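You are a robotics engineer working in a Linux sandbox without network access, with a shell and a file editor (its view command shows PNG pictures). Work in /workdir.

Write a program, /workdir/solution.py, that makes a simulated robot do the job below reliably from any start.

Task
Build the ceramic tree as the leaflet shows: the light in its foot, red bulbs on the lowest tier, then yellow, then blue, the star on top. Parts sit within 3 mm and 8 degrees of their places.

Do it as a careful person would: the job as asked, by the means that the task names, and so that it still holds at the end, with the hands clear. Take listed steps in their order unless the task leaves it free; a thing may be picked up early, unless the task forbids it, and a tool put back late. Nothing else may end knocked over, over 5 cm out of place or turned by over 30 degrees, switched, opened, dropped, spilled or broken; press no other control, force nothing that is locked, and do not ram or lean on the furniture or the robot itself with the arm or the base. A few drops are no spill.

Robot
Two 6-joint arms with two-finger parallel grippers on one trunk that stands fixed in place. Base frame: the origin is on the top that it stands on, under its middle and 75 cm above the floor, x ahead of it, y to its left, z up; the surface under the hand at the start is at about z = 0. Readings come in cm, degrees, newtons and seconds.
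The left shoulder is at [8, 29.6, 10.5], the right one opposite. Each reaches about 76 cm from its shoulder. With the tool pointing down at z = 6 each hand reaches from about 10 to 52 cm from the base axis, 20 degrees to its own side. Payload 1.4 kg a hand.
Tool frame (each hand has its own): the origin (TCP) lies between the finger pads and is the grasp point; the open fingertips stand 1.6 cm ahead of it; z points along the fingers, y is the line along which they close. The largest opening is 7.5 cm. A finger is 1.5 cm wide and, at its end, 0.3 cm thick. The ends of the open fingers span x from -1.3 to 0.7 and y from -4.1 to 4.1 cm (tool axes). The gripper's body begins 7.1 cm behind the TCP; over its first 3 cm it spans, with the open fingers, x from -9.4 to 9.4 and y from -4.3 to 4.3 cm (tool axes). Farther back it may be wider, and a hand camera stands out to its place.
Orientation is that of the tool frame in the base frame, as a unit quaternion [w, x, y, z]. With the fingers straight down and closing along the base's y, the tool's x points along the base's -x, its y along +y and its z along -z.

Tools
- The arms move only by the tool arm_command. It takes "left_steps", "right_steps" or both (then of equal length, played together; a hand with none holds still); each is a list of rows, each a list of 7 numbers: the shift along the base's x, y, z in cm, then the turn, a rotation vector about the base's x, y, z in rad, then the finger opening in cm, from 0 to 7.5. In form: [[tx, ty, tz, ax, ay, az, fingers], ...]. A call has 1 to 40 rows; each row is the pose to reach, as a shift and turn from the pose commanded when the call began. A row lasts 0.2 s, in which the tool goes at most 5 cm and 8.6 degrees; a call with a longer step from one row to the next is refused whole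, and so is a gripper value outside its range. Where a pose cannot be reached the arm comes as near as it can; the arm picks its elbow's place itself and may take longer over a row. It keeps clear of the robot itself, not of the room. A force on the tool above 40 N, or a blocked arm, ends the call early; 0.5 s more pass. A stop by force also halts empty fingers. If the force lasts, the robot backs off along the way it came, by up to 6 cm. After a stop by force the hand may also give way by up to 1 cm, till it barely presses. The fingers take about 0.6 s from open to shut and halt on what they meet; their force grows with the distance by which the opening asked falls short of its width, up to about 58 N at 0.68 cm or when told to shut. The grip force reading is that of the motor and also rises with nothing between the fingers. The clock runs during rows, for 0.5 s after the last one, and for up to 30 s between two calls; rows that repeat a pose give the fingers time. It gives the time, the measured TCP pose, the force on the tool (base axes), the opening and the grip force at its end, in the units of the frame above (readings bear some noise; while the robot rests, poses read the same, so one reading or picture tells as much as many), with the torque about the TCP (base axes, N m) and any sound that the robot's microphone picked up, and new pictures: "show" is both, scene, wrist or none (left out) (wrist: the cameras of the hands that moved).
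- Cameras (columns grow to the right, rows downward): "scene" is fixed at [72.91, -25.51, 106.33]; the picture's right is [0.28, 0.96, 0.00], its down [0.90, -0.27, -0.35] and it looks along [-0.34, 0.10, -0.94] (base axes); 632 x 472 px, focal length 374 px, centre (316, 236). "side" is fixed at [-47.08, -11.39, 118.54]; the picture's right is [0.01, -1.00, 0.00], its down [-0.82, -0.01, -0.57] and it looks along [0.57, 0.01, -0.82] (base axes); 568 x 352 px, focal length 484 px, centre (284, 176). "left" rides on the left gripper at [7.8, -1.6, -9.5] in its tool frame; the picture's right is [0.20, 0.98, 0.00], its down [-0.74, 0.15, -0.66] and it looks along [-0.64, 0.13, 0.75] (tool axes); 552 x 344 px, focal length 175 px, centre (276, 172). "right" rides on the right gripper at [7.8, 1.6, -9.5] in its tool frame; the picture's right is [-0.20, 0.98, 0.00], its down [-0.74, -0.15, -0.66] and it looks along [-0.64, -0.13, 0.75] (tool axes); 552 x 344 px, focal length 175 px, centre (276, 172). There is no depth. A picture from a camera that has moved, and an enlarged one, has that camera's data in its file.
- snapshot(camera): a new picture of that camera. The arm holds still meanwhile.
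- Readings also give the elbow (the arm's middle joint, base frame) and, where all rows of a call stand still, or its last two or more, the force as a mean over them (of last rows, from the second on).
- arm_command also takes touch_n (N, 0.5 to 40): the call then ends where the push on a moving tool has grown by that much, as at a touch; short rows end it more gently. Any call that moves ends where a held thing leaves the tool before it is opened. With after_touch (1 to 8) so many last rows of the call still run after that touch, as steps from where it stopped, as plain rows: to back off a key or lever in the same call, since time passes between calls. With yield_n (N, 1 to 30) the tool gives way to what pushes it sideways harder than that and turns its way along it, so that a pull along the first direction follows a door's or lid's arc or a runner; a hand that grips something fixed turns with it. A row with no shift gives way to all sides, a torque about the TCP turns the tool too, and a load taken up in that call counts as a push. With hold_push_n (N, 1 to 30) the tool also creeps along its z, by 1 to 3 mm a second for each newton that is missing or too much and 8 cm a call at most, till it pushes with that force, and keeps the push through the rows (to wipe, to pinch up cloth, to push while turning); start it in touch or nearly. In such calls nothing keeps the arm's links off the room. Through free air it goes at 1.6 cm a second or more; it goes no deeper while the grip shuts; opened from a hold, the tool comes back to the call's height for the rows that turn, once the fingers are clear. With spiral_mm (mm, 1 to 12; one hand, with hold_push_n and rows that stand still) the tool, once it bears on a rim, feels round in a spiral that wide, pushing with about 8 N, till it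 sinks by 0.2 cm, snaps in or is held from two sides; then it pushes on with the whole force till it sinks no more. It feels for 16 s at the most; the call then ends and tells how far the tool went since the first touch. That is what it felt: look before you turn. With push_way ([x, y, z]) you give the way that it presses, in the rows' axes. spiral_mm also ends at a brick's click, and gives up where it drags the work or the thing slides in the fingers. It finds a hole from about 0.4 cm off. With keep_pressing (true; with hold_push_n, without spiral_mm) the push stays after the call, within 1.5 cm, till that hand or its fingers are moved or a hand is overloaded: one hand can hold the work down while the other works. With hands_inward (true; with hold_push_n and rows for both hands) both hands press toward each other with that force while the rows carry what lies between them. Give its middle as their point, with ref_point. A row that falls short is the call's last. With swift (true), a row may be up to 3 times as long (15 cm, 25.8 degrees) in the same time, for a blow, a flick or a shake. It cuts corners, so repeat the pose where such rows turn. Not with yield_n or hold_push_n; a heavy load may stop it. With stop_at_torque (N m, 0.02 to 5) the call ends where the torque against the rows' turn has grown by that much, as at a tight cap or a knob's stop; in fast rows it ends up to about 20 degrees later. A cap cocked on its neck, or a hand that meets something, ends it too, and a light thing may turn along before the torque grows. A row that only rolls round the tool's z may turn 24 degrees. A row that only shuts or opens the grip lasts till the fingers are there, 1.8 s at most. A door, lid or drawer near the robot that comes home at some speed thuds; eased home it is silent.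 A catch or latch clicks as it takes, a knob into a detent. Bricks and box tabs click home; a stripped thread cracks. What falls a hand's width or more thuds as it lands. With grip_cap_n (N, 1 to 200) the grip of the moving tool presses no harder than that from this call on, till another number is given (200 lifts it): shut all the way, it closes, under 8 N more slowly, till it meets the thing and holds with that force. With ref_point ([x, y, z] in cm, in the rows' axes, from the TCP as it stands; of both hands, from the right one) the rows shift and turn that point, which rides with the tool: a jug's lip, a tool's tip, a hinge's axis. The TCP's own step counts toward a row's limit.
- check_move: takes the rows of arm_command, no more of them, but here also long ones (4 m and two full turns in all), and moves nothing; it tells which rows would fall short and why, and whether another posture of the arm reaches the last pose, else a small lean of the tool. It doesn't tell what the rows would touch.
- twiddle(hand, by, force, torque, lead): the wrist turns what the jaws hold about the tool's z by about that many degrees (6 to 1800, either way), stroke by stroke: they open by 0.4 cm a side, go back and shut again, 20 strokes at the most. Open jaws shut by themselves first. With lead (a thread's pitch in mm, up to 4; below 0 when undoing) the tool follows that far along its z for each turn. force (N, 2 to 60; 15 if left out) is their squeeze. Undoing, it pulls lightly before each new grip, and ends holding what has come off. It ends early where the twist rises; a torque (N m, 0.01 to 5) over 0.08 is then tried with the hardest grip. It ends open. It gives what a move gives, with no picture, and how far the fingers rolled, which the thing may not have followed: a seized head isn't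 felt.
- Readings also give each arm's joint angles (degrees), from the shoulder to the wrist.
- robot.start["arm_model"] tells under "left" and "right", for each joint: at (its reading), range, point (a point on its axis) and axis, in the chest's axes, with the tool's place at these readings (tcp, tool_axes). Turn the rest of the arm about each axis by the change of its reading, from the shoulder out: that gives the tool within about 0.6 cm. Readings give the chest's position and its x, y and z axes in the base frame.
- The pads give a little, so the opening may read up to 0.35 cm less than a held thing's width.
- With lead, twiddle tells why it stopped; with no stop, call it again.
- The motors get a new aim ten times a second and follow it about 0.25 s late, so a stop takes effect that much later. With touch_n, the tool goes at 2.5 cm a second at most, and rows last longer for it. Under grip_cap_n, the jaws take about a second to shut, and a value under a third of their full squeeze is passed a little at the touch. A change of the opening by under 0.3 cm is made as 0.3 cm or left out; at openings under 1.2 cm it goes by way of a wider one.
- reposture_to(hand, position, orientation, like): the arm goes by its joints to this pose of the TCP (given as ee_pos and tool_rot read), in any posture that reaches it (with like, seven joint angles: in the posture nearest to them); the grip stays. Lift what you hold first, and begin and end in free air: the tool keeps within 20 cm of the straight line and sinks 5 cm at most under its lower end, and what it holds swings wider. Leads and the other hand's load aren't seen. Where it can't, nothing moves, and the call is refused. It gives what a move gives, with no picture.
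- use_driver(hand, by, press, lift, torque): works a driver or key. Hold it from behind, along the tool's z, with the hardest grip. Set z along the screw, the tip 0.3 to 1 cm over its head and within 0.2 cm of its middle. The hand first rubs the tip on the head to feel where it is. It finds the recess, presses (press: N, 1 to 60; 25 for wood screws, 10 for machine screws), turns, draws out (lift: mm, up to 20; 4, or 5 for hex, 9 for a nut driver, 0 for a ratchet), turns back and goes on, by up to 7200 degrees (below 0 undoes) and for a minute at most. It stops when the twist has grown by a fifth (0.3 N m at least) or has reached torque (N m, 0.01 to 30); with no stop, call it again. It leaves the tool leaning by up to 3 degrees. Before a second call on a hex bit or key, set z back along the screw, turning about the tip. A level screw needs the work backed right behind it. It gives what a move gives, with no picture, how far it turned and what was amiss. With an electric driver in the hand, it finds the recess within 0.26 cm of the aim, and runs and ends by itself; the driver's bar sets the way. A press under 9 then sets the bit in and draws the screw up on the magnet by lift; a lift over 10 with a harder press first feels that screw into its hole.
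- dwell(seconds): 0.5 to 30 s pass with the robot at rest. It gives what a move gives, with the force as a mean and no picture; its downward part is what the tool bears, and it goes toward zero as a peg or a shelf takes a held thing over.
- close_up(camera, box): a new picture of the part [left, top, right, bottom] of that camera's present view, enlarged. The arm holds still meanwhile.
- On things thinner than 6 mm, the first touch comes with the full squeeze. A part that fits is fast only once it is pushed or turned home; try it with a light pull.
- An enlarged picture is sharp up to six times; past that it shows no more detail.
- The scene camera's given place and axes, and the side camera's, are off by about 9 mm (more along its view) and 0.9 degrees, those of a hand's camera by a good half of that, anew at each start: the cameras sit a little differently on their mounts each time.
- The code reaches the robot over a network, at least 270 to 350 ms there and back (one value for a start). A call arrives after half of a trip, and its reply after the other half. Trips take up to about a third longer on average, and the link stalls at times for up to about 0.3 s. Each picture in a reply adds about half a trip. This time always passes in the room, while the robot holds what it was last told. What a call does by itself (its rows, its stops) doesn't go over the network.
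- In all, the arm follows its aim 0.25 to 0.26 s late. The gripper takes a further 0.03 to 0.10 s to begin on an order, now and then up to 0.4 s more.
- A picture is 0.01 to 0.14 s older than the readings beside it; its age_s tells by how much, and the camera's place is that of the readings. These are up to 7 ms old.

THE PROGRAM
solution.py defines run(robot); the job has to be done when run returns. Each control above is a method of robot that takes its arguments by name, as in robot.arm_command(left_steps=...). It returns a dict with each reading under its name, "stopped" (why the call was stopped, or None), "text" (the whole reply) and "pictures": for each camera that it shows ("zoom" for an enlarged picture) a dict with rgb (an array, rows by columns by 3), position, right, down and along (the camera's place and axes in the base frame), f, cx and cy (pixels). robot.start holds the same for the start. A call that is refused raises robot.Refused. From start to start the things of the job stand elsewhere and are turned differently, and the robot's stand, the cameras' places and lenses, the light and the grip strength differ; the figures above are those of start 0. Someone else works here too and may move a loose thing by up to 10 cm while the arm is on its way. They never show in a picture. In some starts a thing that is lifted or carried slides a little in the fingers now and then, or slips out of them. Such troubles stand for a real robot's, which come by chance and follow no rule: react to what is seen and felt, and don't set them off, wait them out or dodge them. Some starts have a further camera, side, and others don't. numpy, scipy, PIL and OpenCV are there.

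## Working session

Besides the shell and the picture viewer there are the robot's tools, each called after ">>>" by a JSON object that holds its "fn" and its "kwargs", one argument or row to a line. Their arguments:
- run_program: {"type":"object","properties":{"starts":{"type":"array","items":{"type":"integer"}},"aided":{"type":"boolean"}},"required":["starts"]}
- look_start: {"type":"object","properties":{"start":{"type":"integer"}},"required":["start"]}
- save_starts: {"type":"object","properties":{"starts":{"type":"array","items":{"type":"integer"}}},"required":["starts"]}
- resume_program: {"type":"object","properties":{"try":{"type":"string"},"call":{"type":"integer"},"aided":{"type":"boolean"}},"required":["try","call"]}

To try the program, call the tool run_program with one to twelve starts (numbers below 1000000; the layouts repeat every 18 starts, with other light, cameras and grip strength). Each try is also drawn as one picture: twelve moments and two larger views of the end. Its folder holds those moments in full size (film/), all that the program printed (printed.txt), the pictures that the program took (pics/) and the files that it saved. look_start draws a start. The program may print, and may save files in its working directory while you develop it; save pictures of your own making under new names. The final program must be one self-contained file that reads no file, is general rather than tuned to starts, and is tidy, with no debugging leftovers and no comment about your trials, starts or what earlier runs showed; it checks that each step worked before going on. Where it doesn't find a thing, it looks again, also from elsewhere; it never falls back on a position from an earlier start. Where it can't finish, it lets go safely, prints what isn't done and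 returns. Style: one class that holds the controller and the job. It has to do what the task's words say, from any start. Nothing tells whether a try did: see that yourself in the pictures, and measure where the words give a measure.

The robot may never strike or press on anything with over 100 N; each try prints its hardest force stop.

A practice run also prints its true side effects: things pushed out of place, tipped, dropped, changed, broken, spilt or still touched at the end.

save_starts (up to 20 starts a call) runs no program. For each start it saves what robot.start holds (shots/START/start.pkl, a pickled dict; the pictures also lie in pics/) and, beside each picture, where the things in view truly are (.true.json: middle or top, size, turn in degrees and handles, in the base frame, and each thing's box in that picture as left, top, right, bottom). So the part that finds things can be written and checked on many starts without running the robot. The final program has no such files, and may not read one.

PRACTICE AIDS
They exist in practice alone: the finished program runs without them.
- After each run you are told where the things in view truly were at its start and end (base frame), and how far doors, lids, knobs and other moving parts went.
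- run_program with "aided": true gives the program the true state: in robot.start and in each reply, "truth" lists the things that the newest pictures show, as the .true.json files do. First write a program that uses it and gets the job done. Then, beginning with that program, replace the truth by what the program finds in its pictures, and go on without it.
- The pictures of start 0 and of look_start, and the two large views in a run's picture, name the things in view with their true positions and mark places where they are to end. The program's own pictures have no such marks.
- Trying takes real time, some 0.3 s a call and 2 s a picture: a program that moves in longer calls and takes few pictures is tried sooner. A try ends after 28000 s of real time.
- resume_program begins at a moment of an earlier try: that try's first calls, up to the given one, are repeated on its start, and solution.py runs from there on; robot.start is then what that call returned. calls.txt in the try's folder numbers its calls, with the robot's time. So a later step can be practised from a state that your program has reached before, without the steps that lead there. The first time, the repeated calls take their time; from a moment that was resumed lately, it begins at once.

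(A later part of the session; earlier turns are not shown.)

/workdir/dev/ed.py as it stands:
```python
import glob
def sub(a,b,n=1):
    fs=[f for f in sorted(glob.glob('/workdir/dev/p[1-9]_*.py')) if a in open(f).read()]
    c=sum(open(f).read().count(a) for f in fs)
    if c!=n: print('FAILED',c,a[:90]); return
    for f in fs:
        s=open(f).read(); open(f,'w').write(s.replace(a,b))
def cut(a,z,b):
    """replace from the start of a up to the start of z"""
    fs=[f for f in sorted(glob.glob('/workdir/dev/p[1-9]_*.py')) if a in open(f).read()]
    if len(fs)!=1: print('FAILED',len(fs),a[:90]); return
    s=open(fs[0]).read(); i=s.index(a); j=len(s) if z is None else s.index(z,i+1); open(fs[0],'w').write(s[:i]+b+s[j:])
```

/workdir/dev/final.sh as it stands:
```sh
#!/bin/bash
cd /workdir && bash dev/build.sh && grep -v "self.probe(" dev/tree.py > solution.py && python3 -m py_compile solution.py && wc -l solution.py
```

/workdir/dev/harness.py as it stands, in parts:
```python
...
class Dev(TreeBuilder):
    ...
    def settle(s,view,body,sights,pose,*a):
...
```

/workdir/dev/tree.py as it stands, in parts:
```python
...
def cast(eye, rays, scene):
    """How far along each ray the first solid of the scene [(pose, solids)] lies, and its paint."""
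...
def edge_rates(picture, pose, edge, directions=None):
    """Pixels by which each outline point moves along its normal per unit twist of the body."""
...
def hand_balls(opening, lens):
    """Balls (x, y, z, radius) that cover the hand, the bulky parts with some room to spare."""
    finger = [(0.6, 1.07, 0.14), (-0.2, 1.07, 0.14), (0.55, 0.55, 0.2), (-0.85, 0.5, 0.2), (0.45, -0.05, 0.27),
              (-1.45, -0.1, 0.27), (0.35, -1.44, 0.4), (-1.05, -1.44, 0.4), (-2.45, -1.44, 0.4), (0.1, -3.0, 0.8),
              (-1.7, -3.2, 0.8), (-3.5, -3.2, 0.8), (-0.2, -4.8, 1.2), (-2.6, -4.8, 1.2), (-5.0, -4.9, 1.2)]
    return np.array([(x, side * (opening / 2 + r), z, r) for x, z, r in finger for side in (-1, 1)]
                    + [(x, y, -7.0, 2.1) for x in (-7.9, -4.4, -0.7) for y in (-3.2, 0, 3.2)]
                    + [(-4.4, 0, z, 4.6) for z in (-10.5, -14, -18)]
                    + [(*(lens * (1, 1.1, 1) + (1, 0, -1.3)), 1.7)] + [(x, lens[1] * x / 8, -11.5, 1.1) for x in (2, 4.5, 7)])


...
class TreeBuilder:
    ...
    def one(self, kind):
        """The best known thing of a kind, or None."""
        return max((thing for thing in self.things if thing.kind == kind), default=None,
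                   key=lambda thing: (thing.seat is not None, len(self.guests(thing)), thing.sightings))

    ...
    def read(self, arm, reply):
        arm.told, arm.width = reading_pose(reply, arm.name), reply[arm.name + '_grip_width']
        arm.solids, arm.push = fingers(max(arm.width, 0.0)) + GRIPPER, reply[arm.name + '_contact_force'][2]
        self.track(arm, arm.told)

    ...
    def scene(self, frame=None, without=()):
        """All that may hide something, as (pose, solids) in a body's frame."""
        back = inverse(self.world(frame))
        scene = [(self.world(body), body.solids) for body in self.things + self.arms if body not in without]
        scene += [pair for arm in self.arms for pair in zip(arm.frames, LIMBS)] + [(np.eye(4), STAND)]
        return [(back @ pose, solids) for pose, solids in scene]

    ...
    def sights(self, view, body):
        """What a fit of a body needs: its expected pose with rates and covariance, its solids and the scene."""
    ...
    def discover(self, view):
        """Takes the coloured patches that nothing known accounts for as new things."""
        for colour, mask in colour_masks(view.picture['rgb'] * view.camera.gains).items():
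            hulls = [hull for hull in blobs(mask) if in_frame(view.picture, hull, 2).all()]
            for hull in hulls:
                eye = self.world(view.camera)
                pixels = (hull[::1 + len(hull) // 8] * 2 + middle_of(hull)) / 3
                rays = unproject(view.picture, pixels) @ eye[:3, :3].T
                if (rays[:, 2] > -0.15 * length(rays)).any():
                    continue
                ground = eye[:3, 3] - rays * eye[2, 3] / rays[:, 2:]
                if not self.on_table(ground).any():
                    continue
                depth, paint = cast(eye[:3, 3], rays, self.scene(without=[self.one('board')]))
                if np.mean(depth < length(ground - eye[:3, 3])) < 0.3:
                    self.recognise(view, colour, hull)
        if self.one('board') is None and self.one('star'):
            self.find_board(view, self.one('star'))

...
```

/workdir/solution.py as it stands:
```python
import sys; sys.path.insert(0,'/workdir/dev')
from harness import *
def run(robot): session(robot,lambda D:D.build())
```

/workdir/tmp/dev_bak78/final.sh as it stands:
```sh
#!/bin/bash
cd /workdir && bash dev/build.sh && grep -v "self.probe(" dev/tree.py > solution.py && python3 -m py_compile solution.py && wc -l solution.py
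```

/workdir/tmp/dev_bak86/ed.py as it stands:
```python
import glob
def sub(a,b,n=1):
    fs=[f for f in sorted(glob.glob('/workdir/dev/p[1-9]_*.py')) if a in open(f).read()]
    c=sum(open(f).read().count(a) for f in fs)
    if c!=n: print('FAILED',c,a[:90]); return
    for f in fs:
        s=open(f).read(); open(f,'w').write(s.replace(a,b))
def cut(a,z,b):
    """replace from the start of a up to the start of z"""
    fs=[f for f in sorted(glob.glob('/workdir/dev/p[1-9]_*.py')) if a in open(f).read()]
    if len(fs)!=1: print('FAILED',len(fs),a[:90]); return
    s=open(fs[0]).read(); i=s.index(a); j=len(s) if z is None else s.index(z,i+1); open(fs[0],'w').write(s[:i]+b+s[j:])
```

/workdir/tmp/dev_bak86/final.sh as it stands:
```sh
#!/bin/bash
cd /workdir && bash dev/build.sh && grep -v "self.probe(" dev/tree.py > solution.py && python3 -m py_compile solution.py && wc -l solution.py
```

```bash
cd /workdir; cat dev/p8_hands.py
```

```text
    # ------------------------------------------------------------ picking and placing

    def steer(self, arm, move, goal, look, tolerance):
        """Moves to the pose that goal() gives, if that is near and free, and corrects by sight till it is there."""
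        for attempt in range(7):
            room = self.clearances(arm, solve_joints(arm.base, goal()[None]), arm.width).min()
            if room < -0.7 or length(twist_of(inverse(arm.pose) @ goal())[:3]) > 40 * DEG:
                break
            move(arm, goal())
            if not look():
                raise RuntimeError(f'the {arm.name} hand has lost sight of its work')
            miss = goal()[:3, 3] - arm.pose[:3, 3]
            if length(miss[:2]) < tolerance + 0.02 * attempt and abs(miss[2]) < 0.12 + tolerance + 0.04 * attempt:
                return
        self.relax(arm)
        raise RuntimeError(f'the {arm.name} arm does not come to its aim')

    def handle(self, arm, thing, tilt):
        """The handiest pose in a part's frame at which a hand can grip it with some tilt, and the opening for it."""
        options = []
        for frames, opening, extra in self.handles(thing):
            poses = grasp(thing.model, self.world(thing) @ frames, tilt)
            cost = self.strain(arm, poses, opening, self.top_of(thing), 3) + extra
            cost += 0.3 * Rotation.from_matrix((inverse(arm.pose) @ poses)[:, :3, :3]).magnitude()
            options.append(SimpleNamespace(cost=cost.min(), frame=frames[cost.argmin()], opening=opening))
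        if not (best := cheapest(options)):
            raise RuntimeError(f'the {thing.kind} cannot be gripped that way')
        return best.frame, best.opening

    def pick(self, arm, thing, tilt, regrips=2):
        """Takes a part, lifts it and sees how it sits; a heavy one that has slid far is put back and taken anew."""
        part = thing.model

        def look():
            return self.look(arm, [thing], self.outline_points(thing), 1.2)

        def over(height):
            return self.highest(arm, grasp(part, self.world(thing) @ frame, tilt), height)

        for attempt in range(3):
            frame, opening = self.handle(arm, thing, tilt)
            if attempt and length(twist_of(inverse(arm.pose) @ over(6)) * (8, 8, 8, 1, 1, 1)) < 2.5:
                break
            self.travel(arm, over(6), opening)
            if not self.look(arm, [thing]) and not look():
                self.lose(thing)
                self.look(arm, [])
                raise RuntimeError(f'the {thing.kind} is not where it was')
        clear = self.top_of(thing)[2] - over(6)[2, 3] + 7.4
        self.steer(arm, self.slide, lambda: over(clear), look, 0.3)
        self.steer(arm, self.alight, lambda: over(0.0), look, 0.13)
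        self.grip(arm, part.force)
        if not -0.5 < arm.width - part.width < 0.2 + 0.1 * part.width:
            self.release(arm, opening)
            raise RuntimeError(f'the fingers have missed the {thing.kind}')
        self.nudge(thing, twist_of(frame))
        place = SimpleNamespace(host=thing.parent, seats=thing.pose[None], seat=None, focus=None)
        self.take_over(arm, thing)
        thing.tilt = tilt
        self.lift(arm, 6)
        self.loosen(thing, sinking(part))
        look()
        sunk = apply(inverse(thing.pose), FINGERTIP)[:, 2].min() - part.grip
        if regrips and part.weight and sunk > 0.6 and place.host is None and place.seats[0, 2, 2] > 0.9:
            self.put(arm, place)
            self.pick(arm, thing, tilt, regrips - 1)

    def tug(self, leg):
        """Swivels or pulls a far tier by a socket of its rim; the fingertips slide up to it along the table."""
        arm, tier = leg.arm, leg.thing

        def run_up(_, goal):
            self.slide(arm, shift(*2 * Z - 1.5 * leg.away) @ goal, free=False)
            self.slide(arm, goal)

        for _ in range(2):
            self.travel(arm, shift(*3 * Z - 4 * leg.away) @ tier.pose @ leg.hold, leg.opening)
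            if not self.look(arm, [tier]):
                self.lose(tier)
                raise RuntimeError(f'the {tier.kind} is not where it was')
            if (fresh := self.tugging(tier)) and fresh.arm is arm and fresh.opening == leg.opening:
                leg = fresh
        self.steer(arm, run_up, lambda: shift(*0.5 * Z - 2.2 * leg.away) @ tier.pose @ leg.hold,
                   lambda: self.look(arm, [tier], self.outline_points(tier), 1.2) or True, 0.2)
        excess = 0.25 * leg.opening
        advances = shift(*np.outer(leg.away, np.linspace(-2.2, excess, 8))) @ shift(z=-0.6 - excess)
        path = solve_joints(arm.base, advances @ tier.pose @ leg.hold)
        self.attempt(self.follow, arm, spaced(arm.base, path, 0.5, 6.5 * DEG), False)
        self.attempt(self.grip, arm, 20)
        if arm.width > leg.opening - 1.4:
            self.attempt(self.slide, arm, shift(*0.2 * leg.opening * Z + leg.stroke) @ arm.pose, 0.8, False)
        self.release(arm, leg.opening)
        self.slide(arm, shift(*5.5 * Z - 2 * leg.away) @ arm.pose)
        self.lose(tier)
        self.look(arm, [])

    def put(self, arm, station):
        """Brings the held part to a station, lets it go and sees that it sits; one let go aslant is sought anew."""
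        thing, part, host = arm.held, arm.held.model, station.host
        keyed, error = part.keys > 1 and station.seat is not None, np.zeros(3)
        if host:
            host.tries.append((arm, thing.tilt, station.seats[0, :3, 3]))
        for attempt in range(8 if keyed else 6 if part.pegged else 5):
            if keyed or not attempt:
                seat = self.approach(arm, station, not attempt)
            height, push = self.lower(arm, host, seat, error)
            allowed = 0.45 - 0.05 * max(push, 0) if part.pegged else 0.2 + 0.1 * part.depth
            if height < (allowed + 0.03 * attempt if host else 1.0):
                break
            self.lift(arm, 1.2)
            self.loosen(thing, slack(part, 2, 0.04))
            error = np.r_[self.dice.normal(size=2) * (0.02 if part.pegged else 0.05) * (attempt // part.keys), 0]
            if keyed:
                self.nudge(thing, part.period * np.eye(6)[2])
            elif part.pegged and height > part.depth - 0.4:
                error[:2] += self.misjudged(arm, height - part.depth + 0.05, attempt)
        else:
            raise RuntimeError(f'the {thing.kind} does not go into its place')
        self.hand_over(thing, host, seat)
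        self.release(arm, part.width + part.parting)
        self.lift(arm, part.height - part.grip + 2)
        if 0.5 < seat[2, 2] < 0.9:
            return self.lose(thing)
        self.confirm(arm, thing, seat)
        thing.seat = station.seat

    def misjudged(self, arm, excess, attempt):
        """A guess at the eye's error, after a peg has met the rim by some excess higher than it was seen.

        The error lies along the line of sight; the guesses go to and fro, the wider the more level that is.
        """
        ray = self.world(arm.held)[:3, 3] - self.world(arm.camera)[:3, 3]
        way, slope = np.split(ray / length(ray[:2]), [2])
        felt = np.clip(-excess * slope / (slope ** 2 + 0.12), -0.35, 0.35)
        return way * (felt + (-1) ** attempt * (0.2 * np.exp(-(slope / 0.35) ** 2) + 0.13 * ((attempt + 1) // 2)))

    def approach(self, arm, station, first):
        """Brings the held part over a station, turned the handiest way; gives its seat there."""
        thing, part, host = arm.held, arm.held.model, station.host
        depth = part.depth if host else 0.0
        cost = self.seatings(arm, station)
        if not np.isfinite(cost.min()):
            raise RuntimeError(f'the {thing.kind} cannot be put down as it is held')
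        seat = station.seats[cost.argmin()]
        if host and first and part.radius > 2.5:
            self.look_past(arm, host, shift(z=depth + 4) @ self.world(host) @ seat @ inverse(thing.pose))
        self.travel(arm, self.highest(arm, self.world(host) @ seat @ inverse(thing.pose), depth + 4))
        if host:
            self.behold(arm, self.work(thing, host), self.work_points(thing, host, seat))
        return seat

    def look_past(self, arm, host, pose):
        """Sees the host from beside a pose over it, where the wide part in the hand doesn't hide it.

        The part is kept well within the table's edge, in case it slips.
        """
        camera, part = arm.camera, arm.held.model
        offsets = np.concatenate([turn(2, TURNS[::2])[:, :3, 0] * (part.radius + room) for room in (2, 5, 9)])
        dips = np.array([0, 20])[:, None] * DEG
        poses = shift(*offsets.T) @ pose @ turn(1, dips)
        marks = apply(inverse(poses @ camera.pose), self.outline_points(host)[::5])
        hand = [(self.relation(camera, body)[0], body.solids) for body in (arm, arm.held)]
        free = cast(np.zeros(3), marks.reshape(-1, 3), hand)[0].reshape(marks.shape[:-1]) > length(marks)
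        shown = free & in_frame(camera.picture, project(camera.picture, marks), 15)
        cost = self.strain(arm, poses, part.width, room=1.0, load=arm.held) + 0.3 * length(offsets) + 8 * dips
        cost -= 20 * shown.mean(-1) + sum(6 * self.on_table(pose[:3, 3] + offsets, margin) for margin in (4, 9, 14))
        cost[shown.mean(-1) < 0.35] = np.inf
        if np.isfinite(cost.min()):
            self.travel(arm, poses.reshape(-1, 4, 4)[cost.argmin()])
            self.behold(arm, [host, arm.held], np.vstack([self.outline_points(host), self.outline_points(arm.held)]))

    def behold(self, arm, targets, points):
        """Makes sure of the held part and of its host, which is sought anew if it has gone."""
        if self.look(arm, targets, points, 3) or self.look(arm, targets):
            return
        if len(targets) > 1 and self.look(arm, targets[1:]):
            self.refind(targets[0])
        raise RuntimeError(f'the {arm.name} hand does not see its work')

    @staticmethod
    def work(thing, host):
        """What has to show while a part is steered; a wide one hides its host."""
        return [host, thing] if host and thing.model.radius < 2.5 else [thing]

    def work_points(self, thing, host, seat):
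        """What a picture has to hold while a part is steered to a seat."""
        around = apply(self.world(host) @ seat, [(x, y, thing.model.depth) for x in (-3, 3) for y in (-3, 3)])
        return np.vstack([self.outline_points(thing), around])

    def lower(self, arm, host, seat, error):
        """Steers the held part over a seat, allowing for an error of the eye, and lowers it.

        Gives the height above the seat at which it has come to a stand, and the force that it has met with.
        """
        thing = arm.held
        depth = thing.model.depth if host else 0.0

        def look():
            return self.look(arm, self.work(thing, host), self.work_points(thing, host, seat), 1.2) or host is None

        def height():
            return self.world(thing)[2, 3] - (self.world(host) @ seat)[2, 3]

        def hover():
            return shift(*Z * (depth + 0.45) - error) @ self.world(host) @ seat @ inverse(thing.pose)

        self.steer(arm, self.alight if host else self.slide, hover, look, 0.07 if host else 0.5)
        self.probe(thing, host, seat, 'aligned')
        unloaded = arm.push
        self.slide(arm, shift(z=-height() - (0.2 if host else 0.5)) @ arm.pose, 0.3, free=False)
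        if 0.3 < height() < depth - 0.55 and not thing.model.pegged:
            self.slide(arm, shift(z=-height() - 0.5) @ arm.pose, 0.3, free=False)
        self.probe(thing, host, seat, 'down')
        return height(), arm.push - unloaded

    def confirm(self, arm, thing, seat):
        """Sees that a part just let go of sits where it should, from a better place if that is in doubt."""
        def offset():
            return twist_of(inverse(thing.pose) @ seat)

        def sits():
            return length(offset()[:2]) < 7 * DEG and length(offset()[3:]) < (0.4 if thing.parent else 1.0)

        seen = self.look(arm, [thing], self.outline_points(thing), 2)
        if not (seen and sits()) and not self.inspect(thing) and not seen:
            self.lose(thing)
            raise RuntimeError(f'the {thing.kind} has not stayed in its place')
        self.probe(thing, thing.parent, seat, 'released')
        if not sits():
            raise RuntimeError(f'the {thing.kind} does not sit right')
        play = spread_of(2 if thing.model.pegged else 0.4, 3, 0.04 if thing.parent else 1.0, 0.03)
        self.measure(thing.parent, thing, offset(), play)
```

```bash
cd /workdir; cat dev/p9_job.py
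```

```text
    # ------------------------------------------------------------ the job

    def refind(self, thing):
        """Seeks a host that is not where it was; a bare one is forgotten and found like any other part."""
        root = self.root(thing)
        if not any(guest.seat is not None for guest in self.guests(root)):
            return self.lose(root)
        for double in [other for other in self.things if other.kind == root.kind and other is not root]:
            self.forget(double)
        self.loosen(root, self.resting_spread(root, 4.0, 30))
        for arm in self.arms:
            self.park(arm)
        for view in self.close_ups(self.top_of(thing), 2.5):
            self.locate(view, thing)
        self.inspect(thing)

    def empty_seats(self, kind, host_kind):
        host = self.one(host_kind)
        taken = [guest.seat for guest in self.guests(host) if guest.kind == kind] if host else []
        return [seat for seat in range(len(MODELS[host_kind].seats[kind])) if seat not in taken]

    def undone(self):
        return [step for step in STEPS if self.empty_seats(*step)]

    def next_leg(self, kind, host):
        """The next leg of a step; a part in the hand comes first, then one that sits ill or lies on its side."""
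        things = self.loose(kind)
        things = [thing for thing in things if thing.parent in self.arms] or things
        goals = [goal for seat in self.empty_seats(kind, host.kind)
                 for goal in self.stations(things[0].model, host, host.model.seats[kind][[seat]], seat)]
        pressing = [thing for thing in things if thing.parent is host or self.world(thing)[2, 2] < 0.5]
        leg = self.plan(pressing, goals) if pressing and len(things) > len(pressing) else None
        return leg if leg and leg.cost < 4 * LEG else self.plan(things, goals)

    def advance(self, kind, host_kind):
        """Carries one part one leg of its way toward a seat of this step."""
        host = self.one(host_kind)
        for arm in self.arms:
            if arm.held and arm.held.kind != kind:
                return self.set_aside(arm)
        if host is None or not self.loose(kind):
            self.missed = kind if host else host_kind
            return self.search(self.missed)
        if host_kind == 'foot' and not any(arm.held for arm in self.arms):
            self.square_up(host)
        leg = self.resiting(host) or self.clearing(kind) or self.next_leg(kind, host)
        if leg is None or leg.cost > 2 * LEG and leg.thing.kind == kind:
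            if pull := self.tugging(self.loose(kind)[0]):
                return self.tug(pull)
        leg = leg or self.making_way(kind, host)
        if leg is None:
            self.look_anew(kind)
            raise LookupError(f'no {kind} can be brought to its place')
        leg.thing.failures += 1
        if leg.arm.held is None:
            self.pick(leg.arm, leg.thing, leg.tilt)
        self.put(leg.arm, leg.station)
        leg.thing.failures -= 1

    def bystanders(self, kind, spots):
        """The loose parts of other kinds that lie near some spots, the nearest first; none while a hand is full."""
        if any(arm.held for arm in self.arms):
            return []
        others = [(length(spots - self.world(thing)[:3, 3]).min() - thing.model.radius, thing)
                  for other in set(KIT[1:]) - {kind} for thing in self.loose(other)]
        return [thing for distance, thing in sorted(others, key=lambda pair: pair[0]) if distance < 26]

    def removal(self, thing, spots):
        """The leg that takes a part well away from some spots, or None."""
        stops, present = self.stops(thing), length(spots - self.world(thing)[:3, 3]).min()
        for stop in stops:
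            distance = length(spots - (self.world(stop.host) @ stop.seats[0])[:3, 3]).min()
            stop.onward = max(0.0, 22 - distance) ** 2 / 5 if distance > present + 3 else np.inf
        return cheapest(self.legs(thing, stops)) if stops else None

    def clearing(self, kind):
        """Before a tier goes on, the leg that takes away a loose part which the grown tree would hem in, or None."""
        foot = self.one('foot')
        for other in self.bystanders(kind, foot.pose[None, :3, 3]) if kind.endswith('tier') else ():
            present = self.first_grips(other).min()
            foot.solids = foot.model.solids + GROWN_TREE
            hemmed = self.first_grips(other).min() > present + LEG
            foot.solids = foot.model.solids
            if hemmed and other.failures < 2 and (leg := self.removal(other, foot.pose[None, :3, 3])):
                return leg
        return None

    def making_way(self, kind, host):
        """The leg that takes away a loose part which keeps those of a kind from their seats, or None."""
        spots = np.array([self.world(thing)[:3, 3] for thing in self.loose(kind) + [host]])
        for other in self.bystanders(kind, spots)[:5]:
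            self.things.remove(other)
            blocks = self.next_leg(kind, host) or self.tugging(self.loose(kind)[0])
            self.things.append(other)
            if blocks and (leg := self.removal(other, spots)):
                return leg
        return None

    def look_anew(self, kind):
        """Forgets the loose parts of a kind and looks at their places from close by, in case they were misread."""
        for thing in [thing for thing in self.loose(kind) if thing.parent not in self.arms]:
            point = self.top_of(thing)
            arm = self.visit(point, (20, 26, 34))
            self.lose(thing)
            if arm:
                self.look(arm, [], [point], 3 + 2 * thing.model.radius)

    def resiting(self, foot):
        """The leg that takes a bare foot from an unhandy place to one where the hands get all around the tree."""
        if foot.parent or self.guests(foot) or foot.failures > 1 or any(arm.held for arm in self.arms):
            return None
        present = self.unhandiness(foot.pose[:2, 3]).min()
        if present < LEG:
            return None
        stops = self.stops(foot)
        for stop in stops:
            unhandiness = self.unhandiness(stop.seats[0, :2, 3]).min()
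            stop.onward = unhandiness if unhandiness < present - LEG / 2 else np.inf
        return cheapest(self.legs(foot, stops))

    def recover(self):
        """Gets the hands free after a step that went wrong; a part that keeps failing may have been misread."""
        for arm in self.arms:
            if self.has_lost(arm):
                self.lose(arm.held)
                self.release(arm, 3.0)
            if self.clearances(arm, arm.joints[None], arm.width, arm.held).min() < 2:
                self.lift(arm, 4)
        for thing in [thing for thing in self.things if thing.parent is None and thing.failures > 3]:
            self.lose(thing)

    def audit(self):
        """Looks the finished tree over; a bulb or the star that is gone from it has to be put in again."""
        pegs = [(thing, thing.sightings) for thing in self.things if thing.model.pegged and thing.seat is not None]
        for arm in self.arms:
            self.park(arm)
        for view in self.close_ups(self.top_of(self.one('medium tier')), 4):
            self.study(view)
        for thing, sightings in pegs:
            if thing.sightings == sightings and self.inspect(thing) is False:
                self.lose(thing)

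    def attempt(self, step, *arguments):
        """Runs a step; gives the trouble that has cut it short, or None."""
        try:
            step(*arguments)
        except (RuntimeError, LookupError, ValueError, self.robot.Refused) as trouble:
            print(f'Trouble: {trouble}.')
            return trouble
        return None

    def work_through(self):
        """Does the steps that are left, recovering from mishaps as long as there is some progress."""
        patience = PATIENCE
        while self.undone() and patience > 0:
            seated = sum(thing.seat is not None for thing in self.things)
            trouble = self.attempt(self.advance, *self.undone()[0])
            if trouble:
                self.attempt(self.recover)
            patience -= 8 if isinstance(trouble, LookupError) else 2 if trouble else 1
            if sum(thing.seat is not None for thing in self.things) > seated:
                patience = PATIENCE

    def set_aside(self, arm):
        """Puts what a hand still holds in a free place."""
        stops = self.stops(arm.held)
        costs = [self.seatings(arm, stop).min() for stop in stops]
        if not np.isfinite(costs).any():
            raise LookupError(f'there is no place for the {arm.held.kind}')
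        self.put(arm, stops[np.argmin(costs)])

    def set_down(self, arm):
        """Lowers what a hand still holds straight down till it touches, and lets it go there."""
        drop = self.outline_points(arm.held)[:, 2].min() + 0.3
        self.attempt(lambda: self.follow(arm, self.line(arm, shift(z=-drop) @ arm.pose, 0.5), False, touch_n=8))
        self.lose(arm.held)
        self.release(arm, arm.width + GAPE)
        self.lift(arm, 5)

    def build(self):
        """The whole job; it ends with the hands empty and clear, and tells what is left undone."""
        self.attempt(self.explore)
        self.work_through()
        if not self.undone():
            self.attempt(self.audit)
            self.work_through()
        for arm in self.arms:
            for way in (self.set_aside, self.set_down):
                if arm.held:
                    self.attempt(way, arm)
            self.attempt(self.park, arm)
        for kind, host_kind in self.undone():
            print(f'Not done: {len(self.empty_seats(kind, host_kind))} x {kind} on the {host_kind}.')
        if not self.undone():
            print('The tree is built.')


def run(robot):
    TreeBuilder(robot).build()
```

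```bash
cd /workdir/dev; python3 - <<'E'
from ed import *
sub("""                    + [(*(lens * (1, 1.1, 1) + (1, 0, -1.3)), 1.7)] + [(x, lens[1] * x / 8, -11.5, 1.1) for x in (2, 4.5, 7)])""",
"""                    + [(x, lens[1] * x / 8, -11.5, 1.1) for x in (2, 4.5, 7)]
                    + [(*(lens * (1, 1.1, 1) + (1, 0, -1.3)), 1.7)])""")
E
cd /workdir; bash dev/final.sh; awk 'length>120{print FILENAME": "FNR": "length}' solution.py; grep -n "probe\|open(\|pickle\|truth\|start [0-9]\|trial" solution.py; python3 -m pyflakes solution.py 2>&1 | head; python3 - <<'E'
import ast,re
src=open('/workdir/solution.py').read()
t=ast.parse(src)
names=[n.name for n in ast.walk(t) if isinstance(n,ast.FunctionDef)]
for n in names:
    if len(re.findall(r'\b'+n+r'\b',src))<2: print('unused def',n)
consts=set(re.findall(r'\b[A-Z][A-Z_]+\b',src))
for c in consts:
    if len(re.findall(r'\b'+c+r'\b',src))<2: print('unused const',c)
for f in ast.walk(t):
    if isinstance(f,ast.FunctionDef):
        st=[n.id for n in ast.walk(f) if isinstance(n,ast.Name) and isinstance(n.ctx,ast.Store)]
        ld={n.id for n in ast.walk(f) if isinstance(n,ast.Name) and isinstance(n.ctx,ast.Load)}
        for s in set(st)-ld-{'_'}: print('unused local',f.name,s)
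        for a in f.args.args:
            if a.arg not in ld and a.arg not in('self','_'): print('unused arg',f.name,a.arg)
E
```

```text
2135 solution.py
python3.13: No module named pyflakes
unused def __init__
unused const MORPH_CLOSE
unused const BORDER_REPLICATE
unused const INTER_LINEAR
unused arg edge_rates picture
unused arg settle body
unused local discover paint
```

```bash
cd /workdir; grep -n "edge_rates\|settle" dev/*.py | grep -v "^dev/tree.py" | cut -c1-170; wc -l dev/harness.py; cat dev/stub.sh
```

```text
dev/base.py:29:    def settle(s,h,M,n=2,tol=0.08):
dev/fit2.py:100:                    off,h=find_edges(im,e,1+np.hypot(width,2*e.blur)*e.scale); R=edge_rates(v['pic'],Tb[-1],e); r=e.rows; J=np.zeros((len(R),N)); C=dC[b['
dev/fit2.py:137:                    off,h=find_edges(im,e,1+.25*e.scale); m=(e.rows[:,5]<16)&(h>15); R=edge_rates(v['pic'],T@turn(2,a),e)[m][:,3:]; r=off[m]-R@np.linalg.l
dev/harness.py:45:    def settle(s,view,body,sights,pose,*a):
dev/harness.py:49:        try: r=super().settle(view,body,sights,pose,*a)
dev/p1_geom.py:307:def edge_rates(picture, pose, edge, directions=None):
dev/p1_geom.py:327:    flow = np.stack([edge_rates(picture, pose, edge, way) @ root for way in np.eye(2)], 1)
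dev/p1_geom.py:371:        rates, start = edge_rates(picture, pose, edge), twist_of(inverse(expected) @ pose)
dev/p4_vision.py:60:    def settle(self, view, body, sights, pose, enough=0.62):
dev/p4_vision.py:77:        """Looks for a known body within its uncertainty; the answer is that of settle."""
dev/p4_vision.py:90:        found = self.settle(view, body, sights, pose, enough)
dev/p4_vision.py:251:        if not self.settle(view, thing, sights, best.found):
dev/p4_vision.py:281:            self.settle(view, thing, self.sights(view, thing), found)
dev/p4_vision.py:298:            if not self.settle(view, thing, self.sights(view, thing), best[1]):
dev/replay.py:14:    def settle(s,view,body,sights,pose):
dev/replay.py:15:        r=super().settle(view,body,sights,pose)
dev/rexp.py:29:            if prev.parent is None and cam.parent and hasattr(D,'unsettle') and k<22: D.unsettle()
dev/sfit.py:41:            R=edge_rates(v['pic'],poses[v['key']],e); J=np.zeros((len(R),len(names)+6*len(keys))); k=keys.index(v['key']); J[:,len(names)+6*k:len(names)+6*
128 dev/harness.py
#!/bin/bash
cd /workdir && bash dev/build.sh && cat > solution.py <<F
import sys; sys.path.insert(0,'/workdir/dev')
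from harness import *
def run(robot): session(robot,lambda D:D.build())
F
```

```bash
cd /workdir; cat dev/harness.py
```

```text
"""dev wrapper: logging, records of fits, checkpoints"""
import io,contextlib,sys,time,pickle,os,traceback,importlib.util
import numpy as np
np.set_printoptions(precision=2,suppress=True,linewidth=200)
import tree
from tree import *
class Proxy:
    def __init__(s,robot,log): s.robot=robot; s.start=robot.start; s.Refused=robot.Refused; s.n=0; s.npic=0; s.log=log; s.last=None; s.truth=None; s.t=0; s.clock=0; s.cap=1300; s.lastmove=None
    def __getattr__(s,name):
        f=getattr(s.robot,name)
        def call(**k):
            if s.n>s.cap: raise SystemError('dev cap')
            t=time.time(); r=f(**k); s.t+=time.time()-t; s.n+=1; s.last=r
            if 'truth' in r: s.truth=r['truth']
            if 'clock' in r: s.clock=r['clock']
            if name=='arm_command':
                s.lastmove=r
                for l in r['text'].split('\n'):
                    if not l.startswith(('clock','stops so far','left_','right_','chest','left joints','right joints')) and l.strip(): s.log('   TEXT',l[:200])
            return r
        return call
class Dev(TreeBuilder):
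    verbose=1
    def __init__(s,robot):
        s.f=open('dbg.txt','w',buffering=1); s.t0=time.time(); s.recs=[]; s.moves=[]; s.real=robot
        s.robot=Proxy(robot,s.log); super().__init__(s.robot)
    def log(s,*a): print('%4d %5.0f'%(s.robot.n,time.time()-s.t0),*a,file=s.f)
    def shoot(s,camera,*a,**k):
        v=super().shoot(camera,*a,**k); v.n=s.robot.n; v.fits=[]
        s.recs.append(dict(n=v.n,cam=camera.name,pic={k:v for k,v in v.picture.items() if k!='rgb'},fits=v.fits,eye=s.world(camera),
            state=[(t.kind,s.world(t)) for t in s.things],arms=[(a.reading.copy(),a.errors.copy(),a.width) for a in s.arms],truth=s.robot.last.get('truth')))
        return v
    def snap(s,camera,*a):
        p=super().snap(camera,*a); arm=camera.parent
        if arm:
            sw=twist_of(inverse(shift(*arm.offset)@arm.told@camera.given)@picture_pose(p)); a,b=length(sw[:3])/DEG,length(sw[3:])
            if a>0.25 or b>0.15: s.log('  SWAY %.2f deg %.2f cm'%(a,b))
        return p
    def read_ends(s,view,b,*a):
        p=b.pose.copy(); super().read_ends(view,b,*a)
        if p[:3,2]@b.pose[:3,2]<0: s.log('  FLIP',b.kind)
    def read_square(s,view,foot,scene):
        b=yaw_of(s.world(foot)); sd=np.sqrt(s.relation(None,foot)[2][2,2]); super().read_square(view,foot,scene); d=yaw_of(s.world(foot))-b
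        if abs(d)>2*DEG or sd>4*DEG: s.log('  square %.1f -> %.1f sd %.1f'%(b/DEG,(b+d)/DEG,np.sqrt(s.relation(None,foot)[2][2,2])/DEG))
    def settle(s,view,body,sights,pose,*a):
        keep={}; fo=tree.fit_outline
        def spy(*a): keep['fit']=fo(*a); return keep['fit']
        tree.fit_outline=spy
        try: r=super().settle(view,body,sights,pose,*a)
        finally: tree.fit_outline=fo
        fit=keep['fit']; kind=getattr(body,'kind','hand')
        if fit is not None and hasattr(view,'fits'):
            ch=twist_of(inverse(sights.expected)@fit.pose); chi=ch@np.linalg.solve(sights.spread,ch)
            view.fits.append((kind,body.slot,fit.pose,r,fit.share,chi,fit.count,fit.information,sights.expected,getattr(body.parent,'name',getattr(body.parent,'kind',None))))
        return r
    def study(s,view,targets=()):
        before=list(s.things); t=time.time(); r=super().study(view,targets)
        short=lambda k:k.replace(' bulb','').replace(' tier','')
        s.log('  pic',view.camera.name,'f%d'%view.picture['f'],' '.join('%s%s:%.2f/%.0f'%('' if f[3] else '!',short(f[0]),f[4],f[5]) for f in view.fits),'%.1fs'%(time.time()-t),
              *['+%s%s'%(short(x.kind),x.pose[:3,3].round(1)) for x in s.things if not any(x is y for y in before)],*['-%s%s'%(short(x.kind),x.pose[:3,3].round(1)) for x in before if not any(x is y for y in s.things)])
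        return r
    def follow(s,arm,path,free=True,**k):
        goal=tool_pose(arm.base,path[-1]); d=goal[:3,3]-arm.pose[:3,3]; caller=sys._getframe(1).f_code.co_name
        super().follow(arm,path,free,**k)
        if caller!='route': s.log('  '+caller,d,'miss',arm.pose[:3,3]-goal[:3,3],'F',np.array(s.robot.lastmove[arm.name+'_contact_force']).round(0),'w',arm.width)
    def route(s,arm,goal,opening=None):
        t=time.time(); super().route(arm,goal,opening); s.log('  route',arm.name,arm.pose[:3,3].round(1),(arm.joints/DEG).round(0),'miss',arm.pose[:3,3]-tool_pose(arm.base,goal)[:3,3])
    def grip(s,arm,force):
        super().grip(arm,force); s.log('  grip ->',arm.width,s.robot.lastmove[arm.name+'_grip_force'])
    def release(s,arm,opening):
        p=arm.pose[:3,3].copy(); super().release(arm,opening); s.log('  release ->',arm.width,arm.pose[:3,3]-p)
    def advance(s,*a):
        s.checkpoint()
        try: super().advance(*a)
        finally: s.close(False)
    def attempt(s,step,*a):
        with contextlib.redirect_stdout(io.StringIO()): t=super().attempt(step,*a)
        if t: s.log('MISHAP',step.__name__,type(t).__name__,t,*(traceback.format_exception(t)[-3:] if isinstance(t,(IndexError,KeyError,ValueError)) else ()))
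        return t
    def plan(s,things,goals):
        t=time.time(); p=super().plan(things,goals)
        if p is None: return None
        st=p.station
        s.log('PLAN',p.thing.kind,s.world(p.thing)[:3,3].round(1),p.arm.name,'tilt %.0f cost %.1f'%(99 if p.tilt is None else p.tilt/DEG,p.cost),'->',getattr(st.host,'kind','table'),st.seat,(s.world(st.host)@st.seats[0])[:3,3].round(1),'%.1fs'%(time.time()-t))
        return p
    def resiting(s,foot):
        p=super().resiting(foot)
        if p: s.log('PLAN foot',foot.pose[:3,3].round(1),p.arm.name,'tilt %.0f cost %.1f'%(p.tilt/DEG,p.cost),'-> table',p.station.seats[0,:3,3])
        return p
    def making_way(s,*a):
        s.log('MAKEWAY?'); p=super().making_way(*a)
        if p: s.log('PLAN makeway',p.thing.kind,p.arm.name,p.tilt/DEG,p.cost,p.station.seats[0,:3,3])
        return p
    def pick(s,arm,thing,tilt,regrips=2):
        if regrips<2: s.log('MISHAP REGRIP',thing.kind)
        super().pick(arm,thing,tilt,regrips)
        s.log('  SUNK',thing.kind,'%.2f'%(apply(inverse(thing.pose),FINGERTIP)[:,2].min()-thing.model.grip))
    def tug(s,l): s.log('PLAN tug',l.thing.kind,l.thing.pose[:3,3],l.opening,l.stroke,'cost %.1f'%l.cost); super().tug(l)
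    def clearing(s,*a):
        p=super().clearing(*a)
        if p: s.log('PLAN clearing',p.thing.kind,s.world(p.thing)[:3,3],p.arm.name,p.tilt/DEG,p.cost,(s.world(p.station.host)@p.station.seats[0])[:3,3])
        return p
    def probe(s,thing,host,seat,tag):
        rel,_,S=s.relation(host,thing); off=s.world(thing)[:3,3]-(s.world(host)@seat)[:3,3]; rel=inverse(seat)@rel
        s.log('  REL',tag,off,'tilt',rel[:2,2]/DEG,'yaw %.1f'%(yaw_of(rel)/DEG),'sd',np.sqrt(np.diag(S))[3:],'host',s.world(host)[:3,3],'ht %.1f'%(np.arccos(min(1,s.world(host)[2,2]))/DEG))
    def search(s,*k): s.log('SEARCH',k[0] if len(k)==1 else [x for x in set(k) if len(s.loose(x))!=k.count(x)]); super().search(*k)
    def audit(s): s.checkpoint(); s.log('AUDIT'); super().audit()
    def dump(s):
        for t in [t for t in s.things if t.seat is None]:
            W=s.world(t); s.log('   ',t.kind,W[:3,3],'yaw %.0f tilt %.1f'%(yaw_of(W)/DEG,np.arccos(min(1,W[2,2]))/DEG),'seen',t.sightings,'sd',np.sqrt(np.diag(s.relation(None,t)[2]))[2:5]*(57,1,1))
        for a in [a for a in s.arms if hasattr(a,'camera')]: s.log('   ',a.name,a.errors[:6]/DEG,'sd',np.sqrt(np.diag(s.spread))[a.slot:a.slot+6]/DEG,'base',a.errors[12:]*(57,57,57,1,1,1),'cam',twist_of(inverse(a.camera.given)@a.camera.pose)*(57,57,57,1,1,1))
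    def checkpoint(s):
        pickle.dump({k:getattr(s,k) for k in s.__dict__ if k not in('f','t0','recs','moves','real','robot')},open('ck_%d.pkl'%s.robot.n,'wb'))
    def restore(s,path):
        s.__dict__.update(pickle.load(open(path,'rb'))); s.robot.n=int(path.split('_')[-1][:-4])
        for t in s.things: t.model=next((m for k,m in FALLEN if k==t.kind and len(m.rests)==len(t.model.rests)),MODELS[t.kind]); t.solids=t.model.solids
        s.__dict__.setdefault("missed",None); [(t.__dict__.setdefault("tries",[]),t.__dict__.setdefault("tilt",0.0)) for t in s.things]
        for a in s.arms: a.__dict__.setdefault("lead",0.0); a.offset=np.linalg.solve(a.sums[:,:6],a.sums[:,6])[3:]
    def close(s,end=True):
        if end: s.dump(); s.log('END robot time %.0f clock %.0f'%(s.robot.t,s.robot.clock))
        pickle.dump(s.recs,open('recs.pkl','wb'))
def session(robot,body,ck=None):
    D=Dev(robot)
    try:
        if ck: D.restore(ck)
        body(D)
    except Exception: D.log(traceback.format_exc()); print('EXC',traceback.format_exc().split('\n')[-2])
    finally: D.close()
```

```bash
cd /workdir/dev; python3 - <<'E'
from ed import *
sub("def edge_rates(picture, pose, edge, directions=None):","def edge_rates(pose, edge, directions=None):")
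sub("edge_rates(picture, pose, edge, way)","edge_rates(pose, edge, way)")
sub("rates, start = edge_rates(picture, pose, edge),","rates, start = edge_rates(pose, edge),")
sub("def settle(self, view, body, sights, pose, enough=0.62):","def settle(self, view, sights, pose, enough=0.62):")
sub("self.settle(view, body, sights, pose, enough)","self.settle(view, sights, pose, enough)")
sub("self.settle(view, thing, sights, best.found)","self.settle(view, sights, best.found)")
sub("self.settle(view, thing, self.sights(view, thing), found)","self.settle(view, self.sights(view, thing), found)")
sub("self.settle(view, thing, self.sights(view, thing), best[1])","self.settle(view, self.sights(view, thing), best[1])")
sub("depth, paint = cast(eye[:3, 3], rays, self.scene(without=[self.one('board')]))","depth, _ = cast(eye[:3, 3], rays, self.scene(without=[self.one('board')]))")
s=open('harness.py').read()
s=s.replace("    def settle(s,view,body,sights,pose,*a):\n        keep={};","    def sights(s,view,body):\n        r=super().sights(view,body); r.body=body; return r\n    def settle(s,view,sights,pose,*a):\n        body=sights.body; keep={};").replace("super().settle(view,body,sights,pose,*a)","super().settle(view,sights,pose,*a)")
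open('harness.py','w').write(s)
E
cd /workdir; bash dev/final.sh; grep -n "settle(\|edge_rates(" solution.py dev/harness.py | cut -c1-150; cp -r dev tmp/dev_bak88; cd /tmp && python3 -c "
import importlib.util
s=importlib.util.spec_from_file_location('s','/workdir/solution.py'); m=importlib.util.module_from_spec(s); s.loader.exec_module(m); print('ok',m.run)"
```

```text
2135 solution.py
solution.py:307:def edge_rates(pose, edge, directions=None):
solution.py:327:    flow = np.stack([edge_rates(pose, edge, way) @ root for way in np.eye(2)], 1)
solution.py:371:        rates, start = edge_rates(pose, edge), twist_of(inverse(expected) @ pose)
solution.py:949:    def settle(self, view, sights, pose, enough=0.62):
solution.py:979:        found = self.settle(view, sights, pose, enough)
solution.py:1140:        if not self.settle(view, sights, best.found):
solution.py:1170:            self.settle(view, self.sights(view, thing), found)
solution.py:1187:            if not self.settle(view, self.sights(view, thing), best[1]):
dev/harness.py:47:    def settle(s,view,sights,pose,*a):
dev/harness.py:51:        try: r=super().settle(view,sights,pose,*a)
ok <function run at 0x7ff10d728e00>
```

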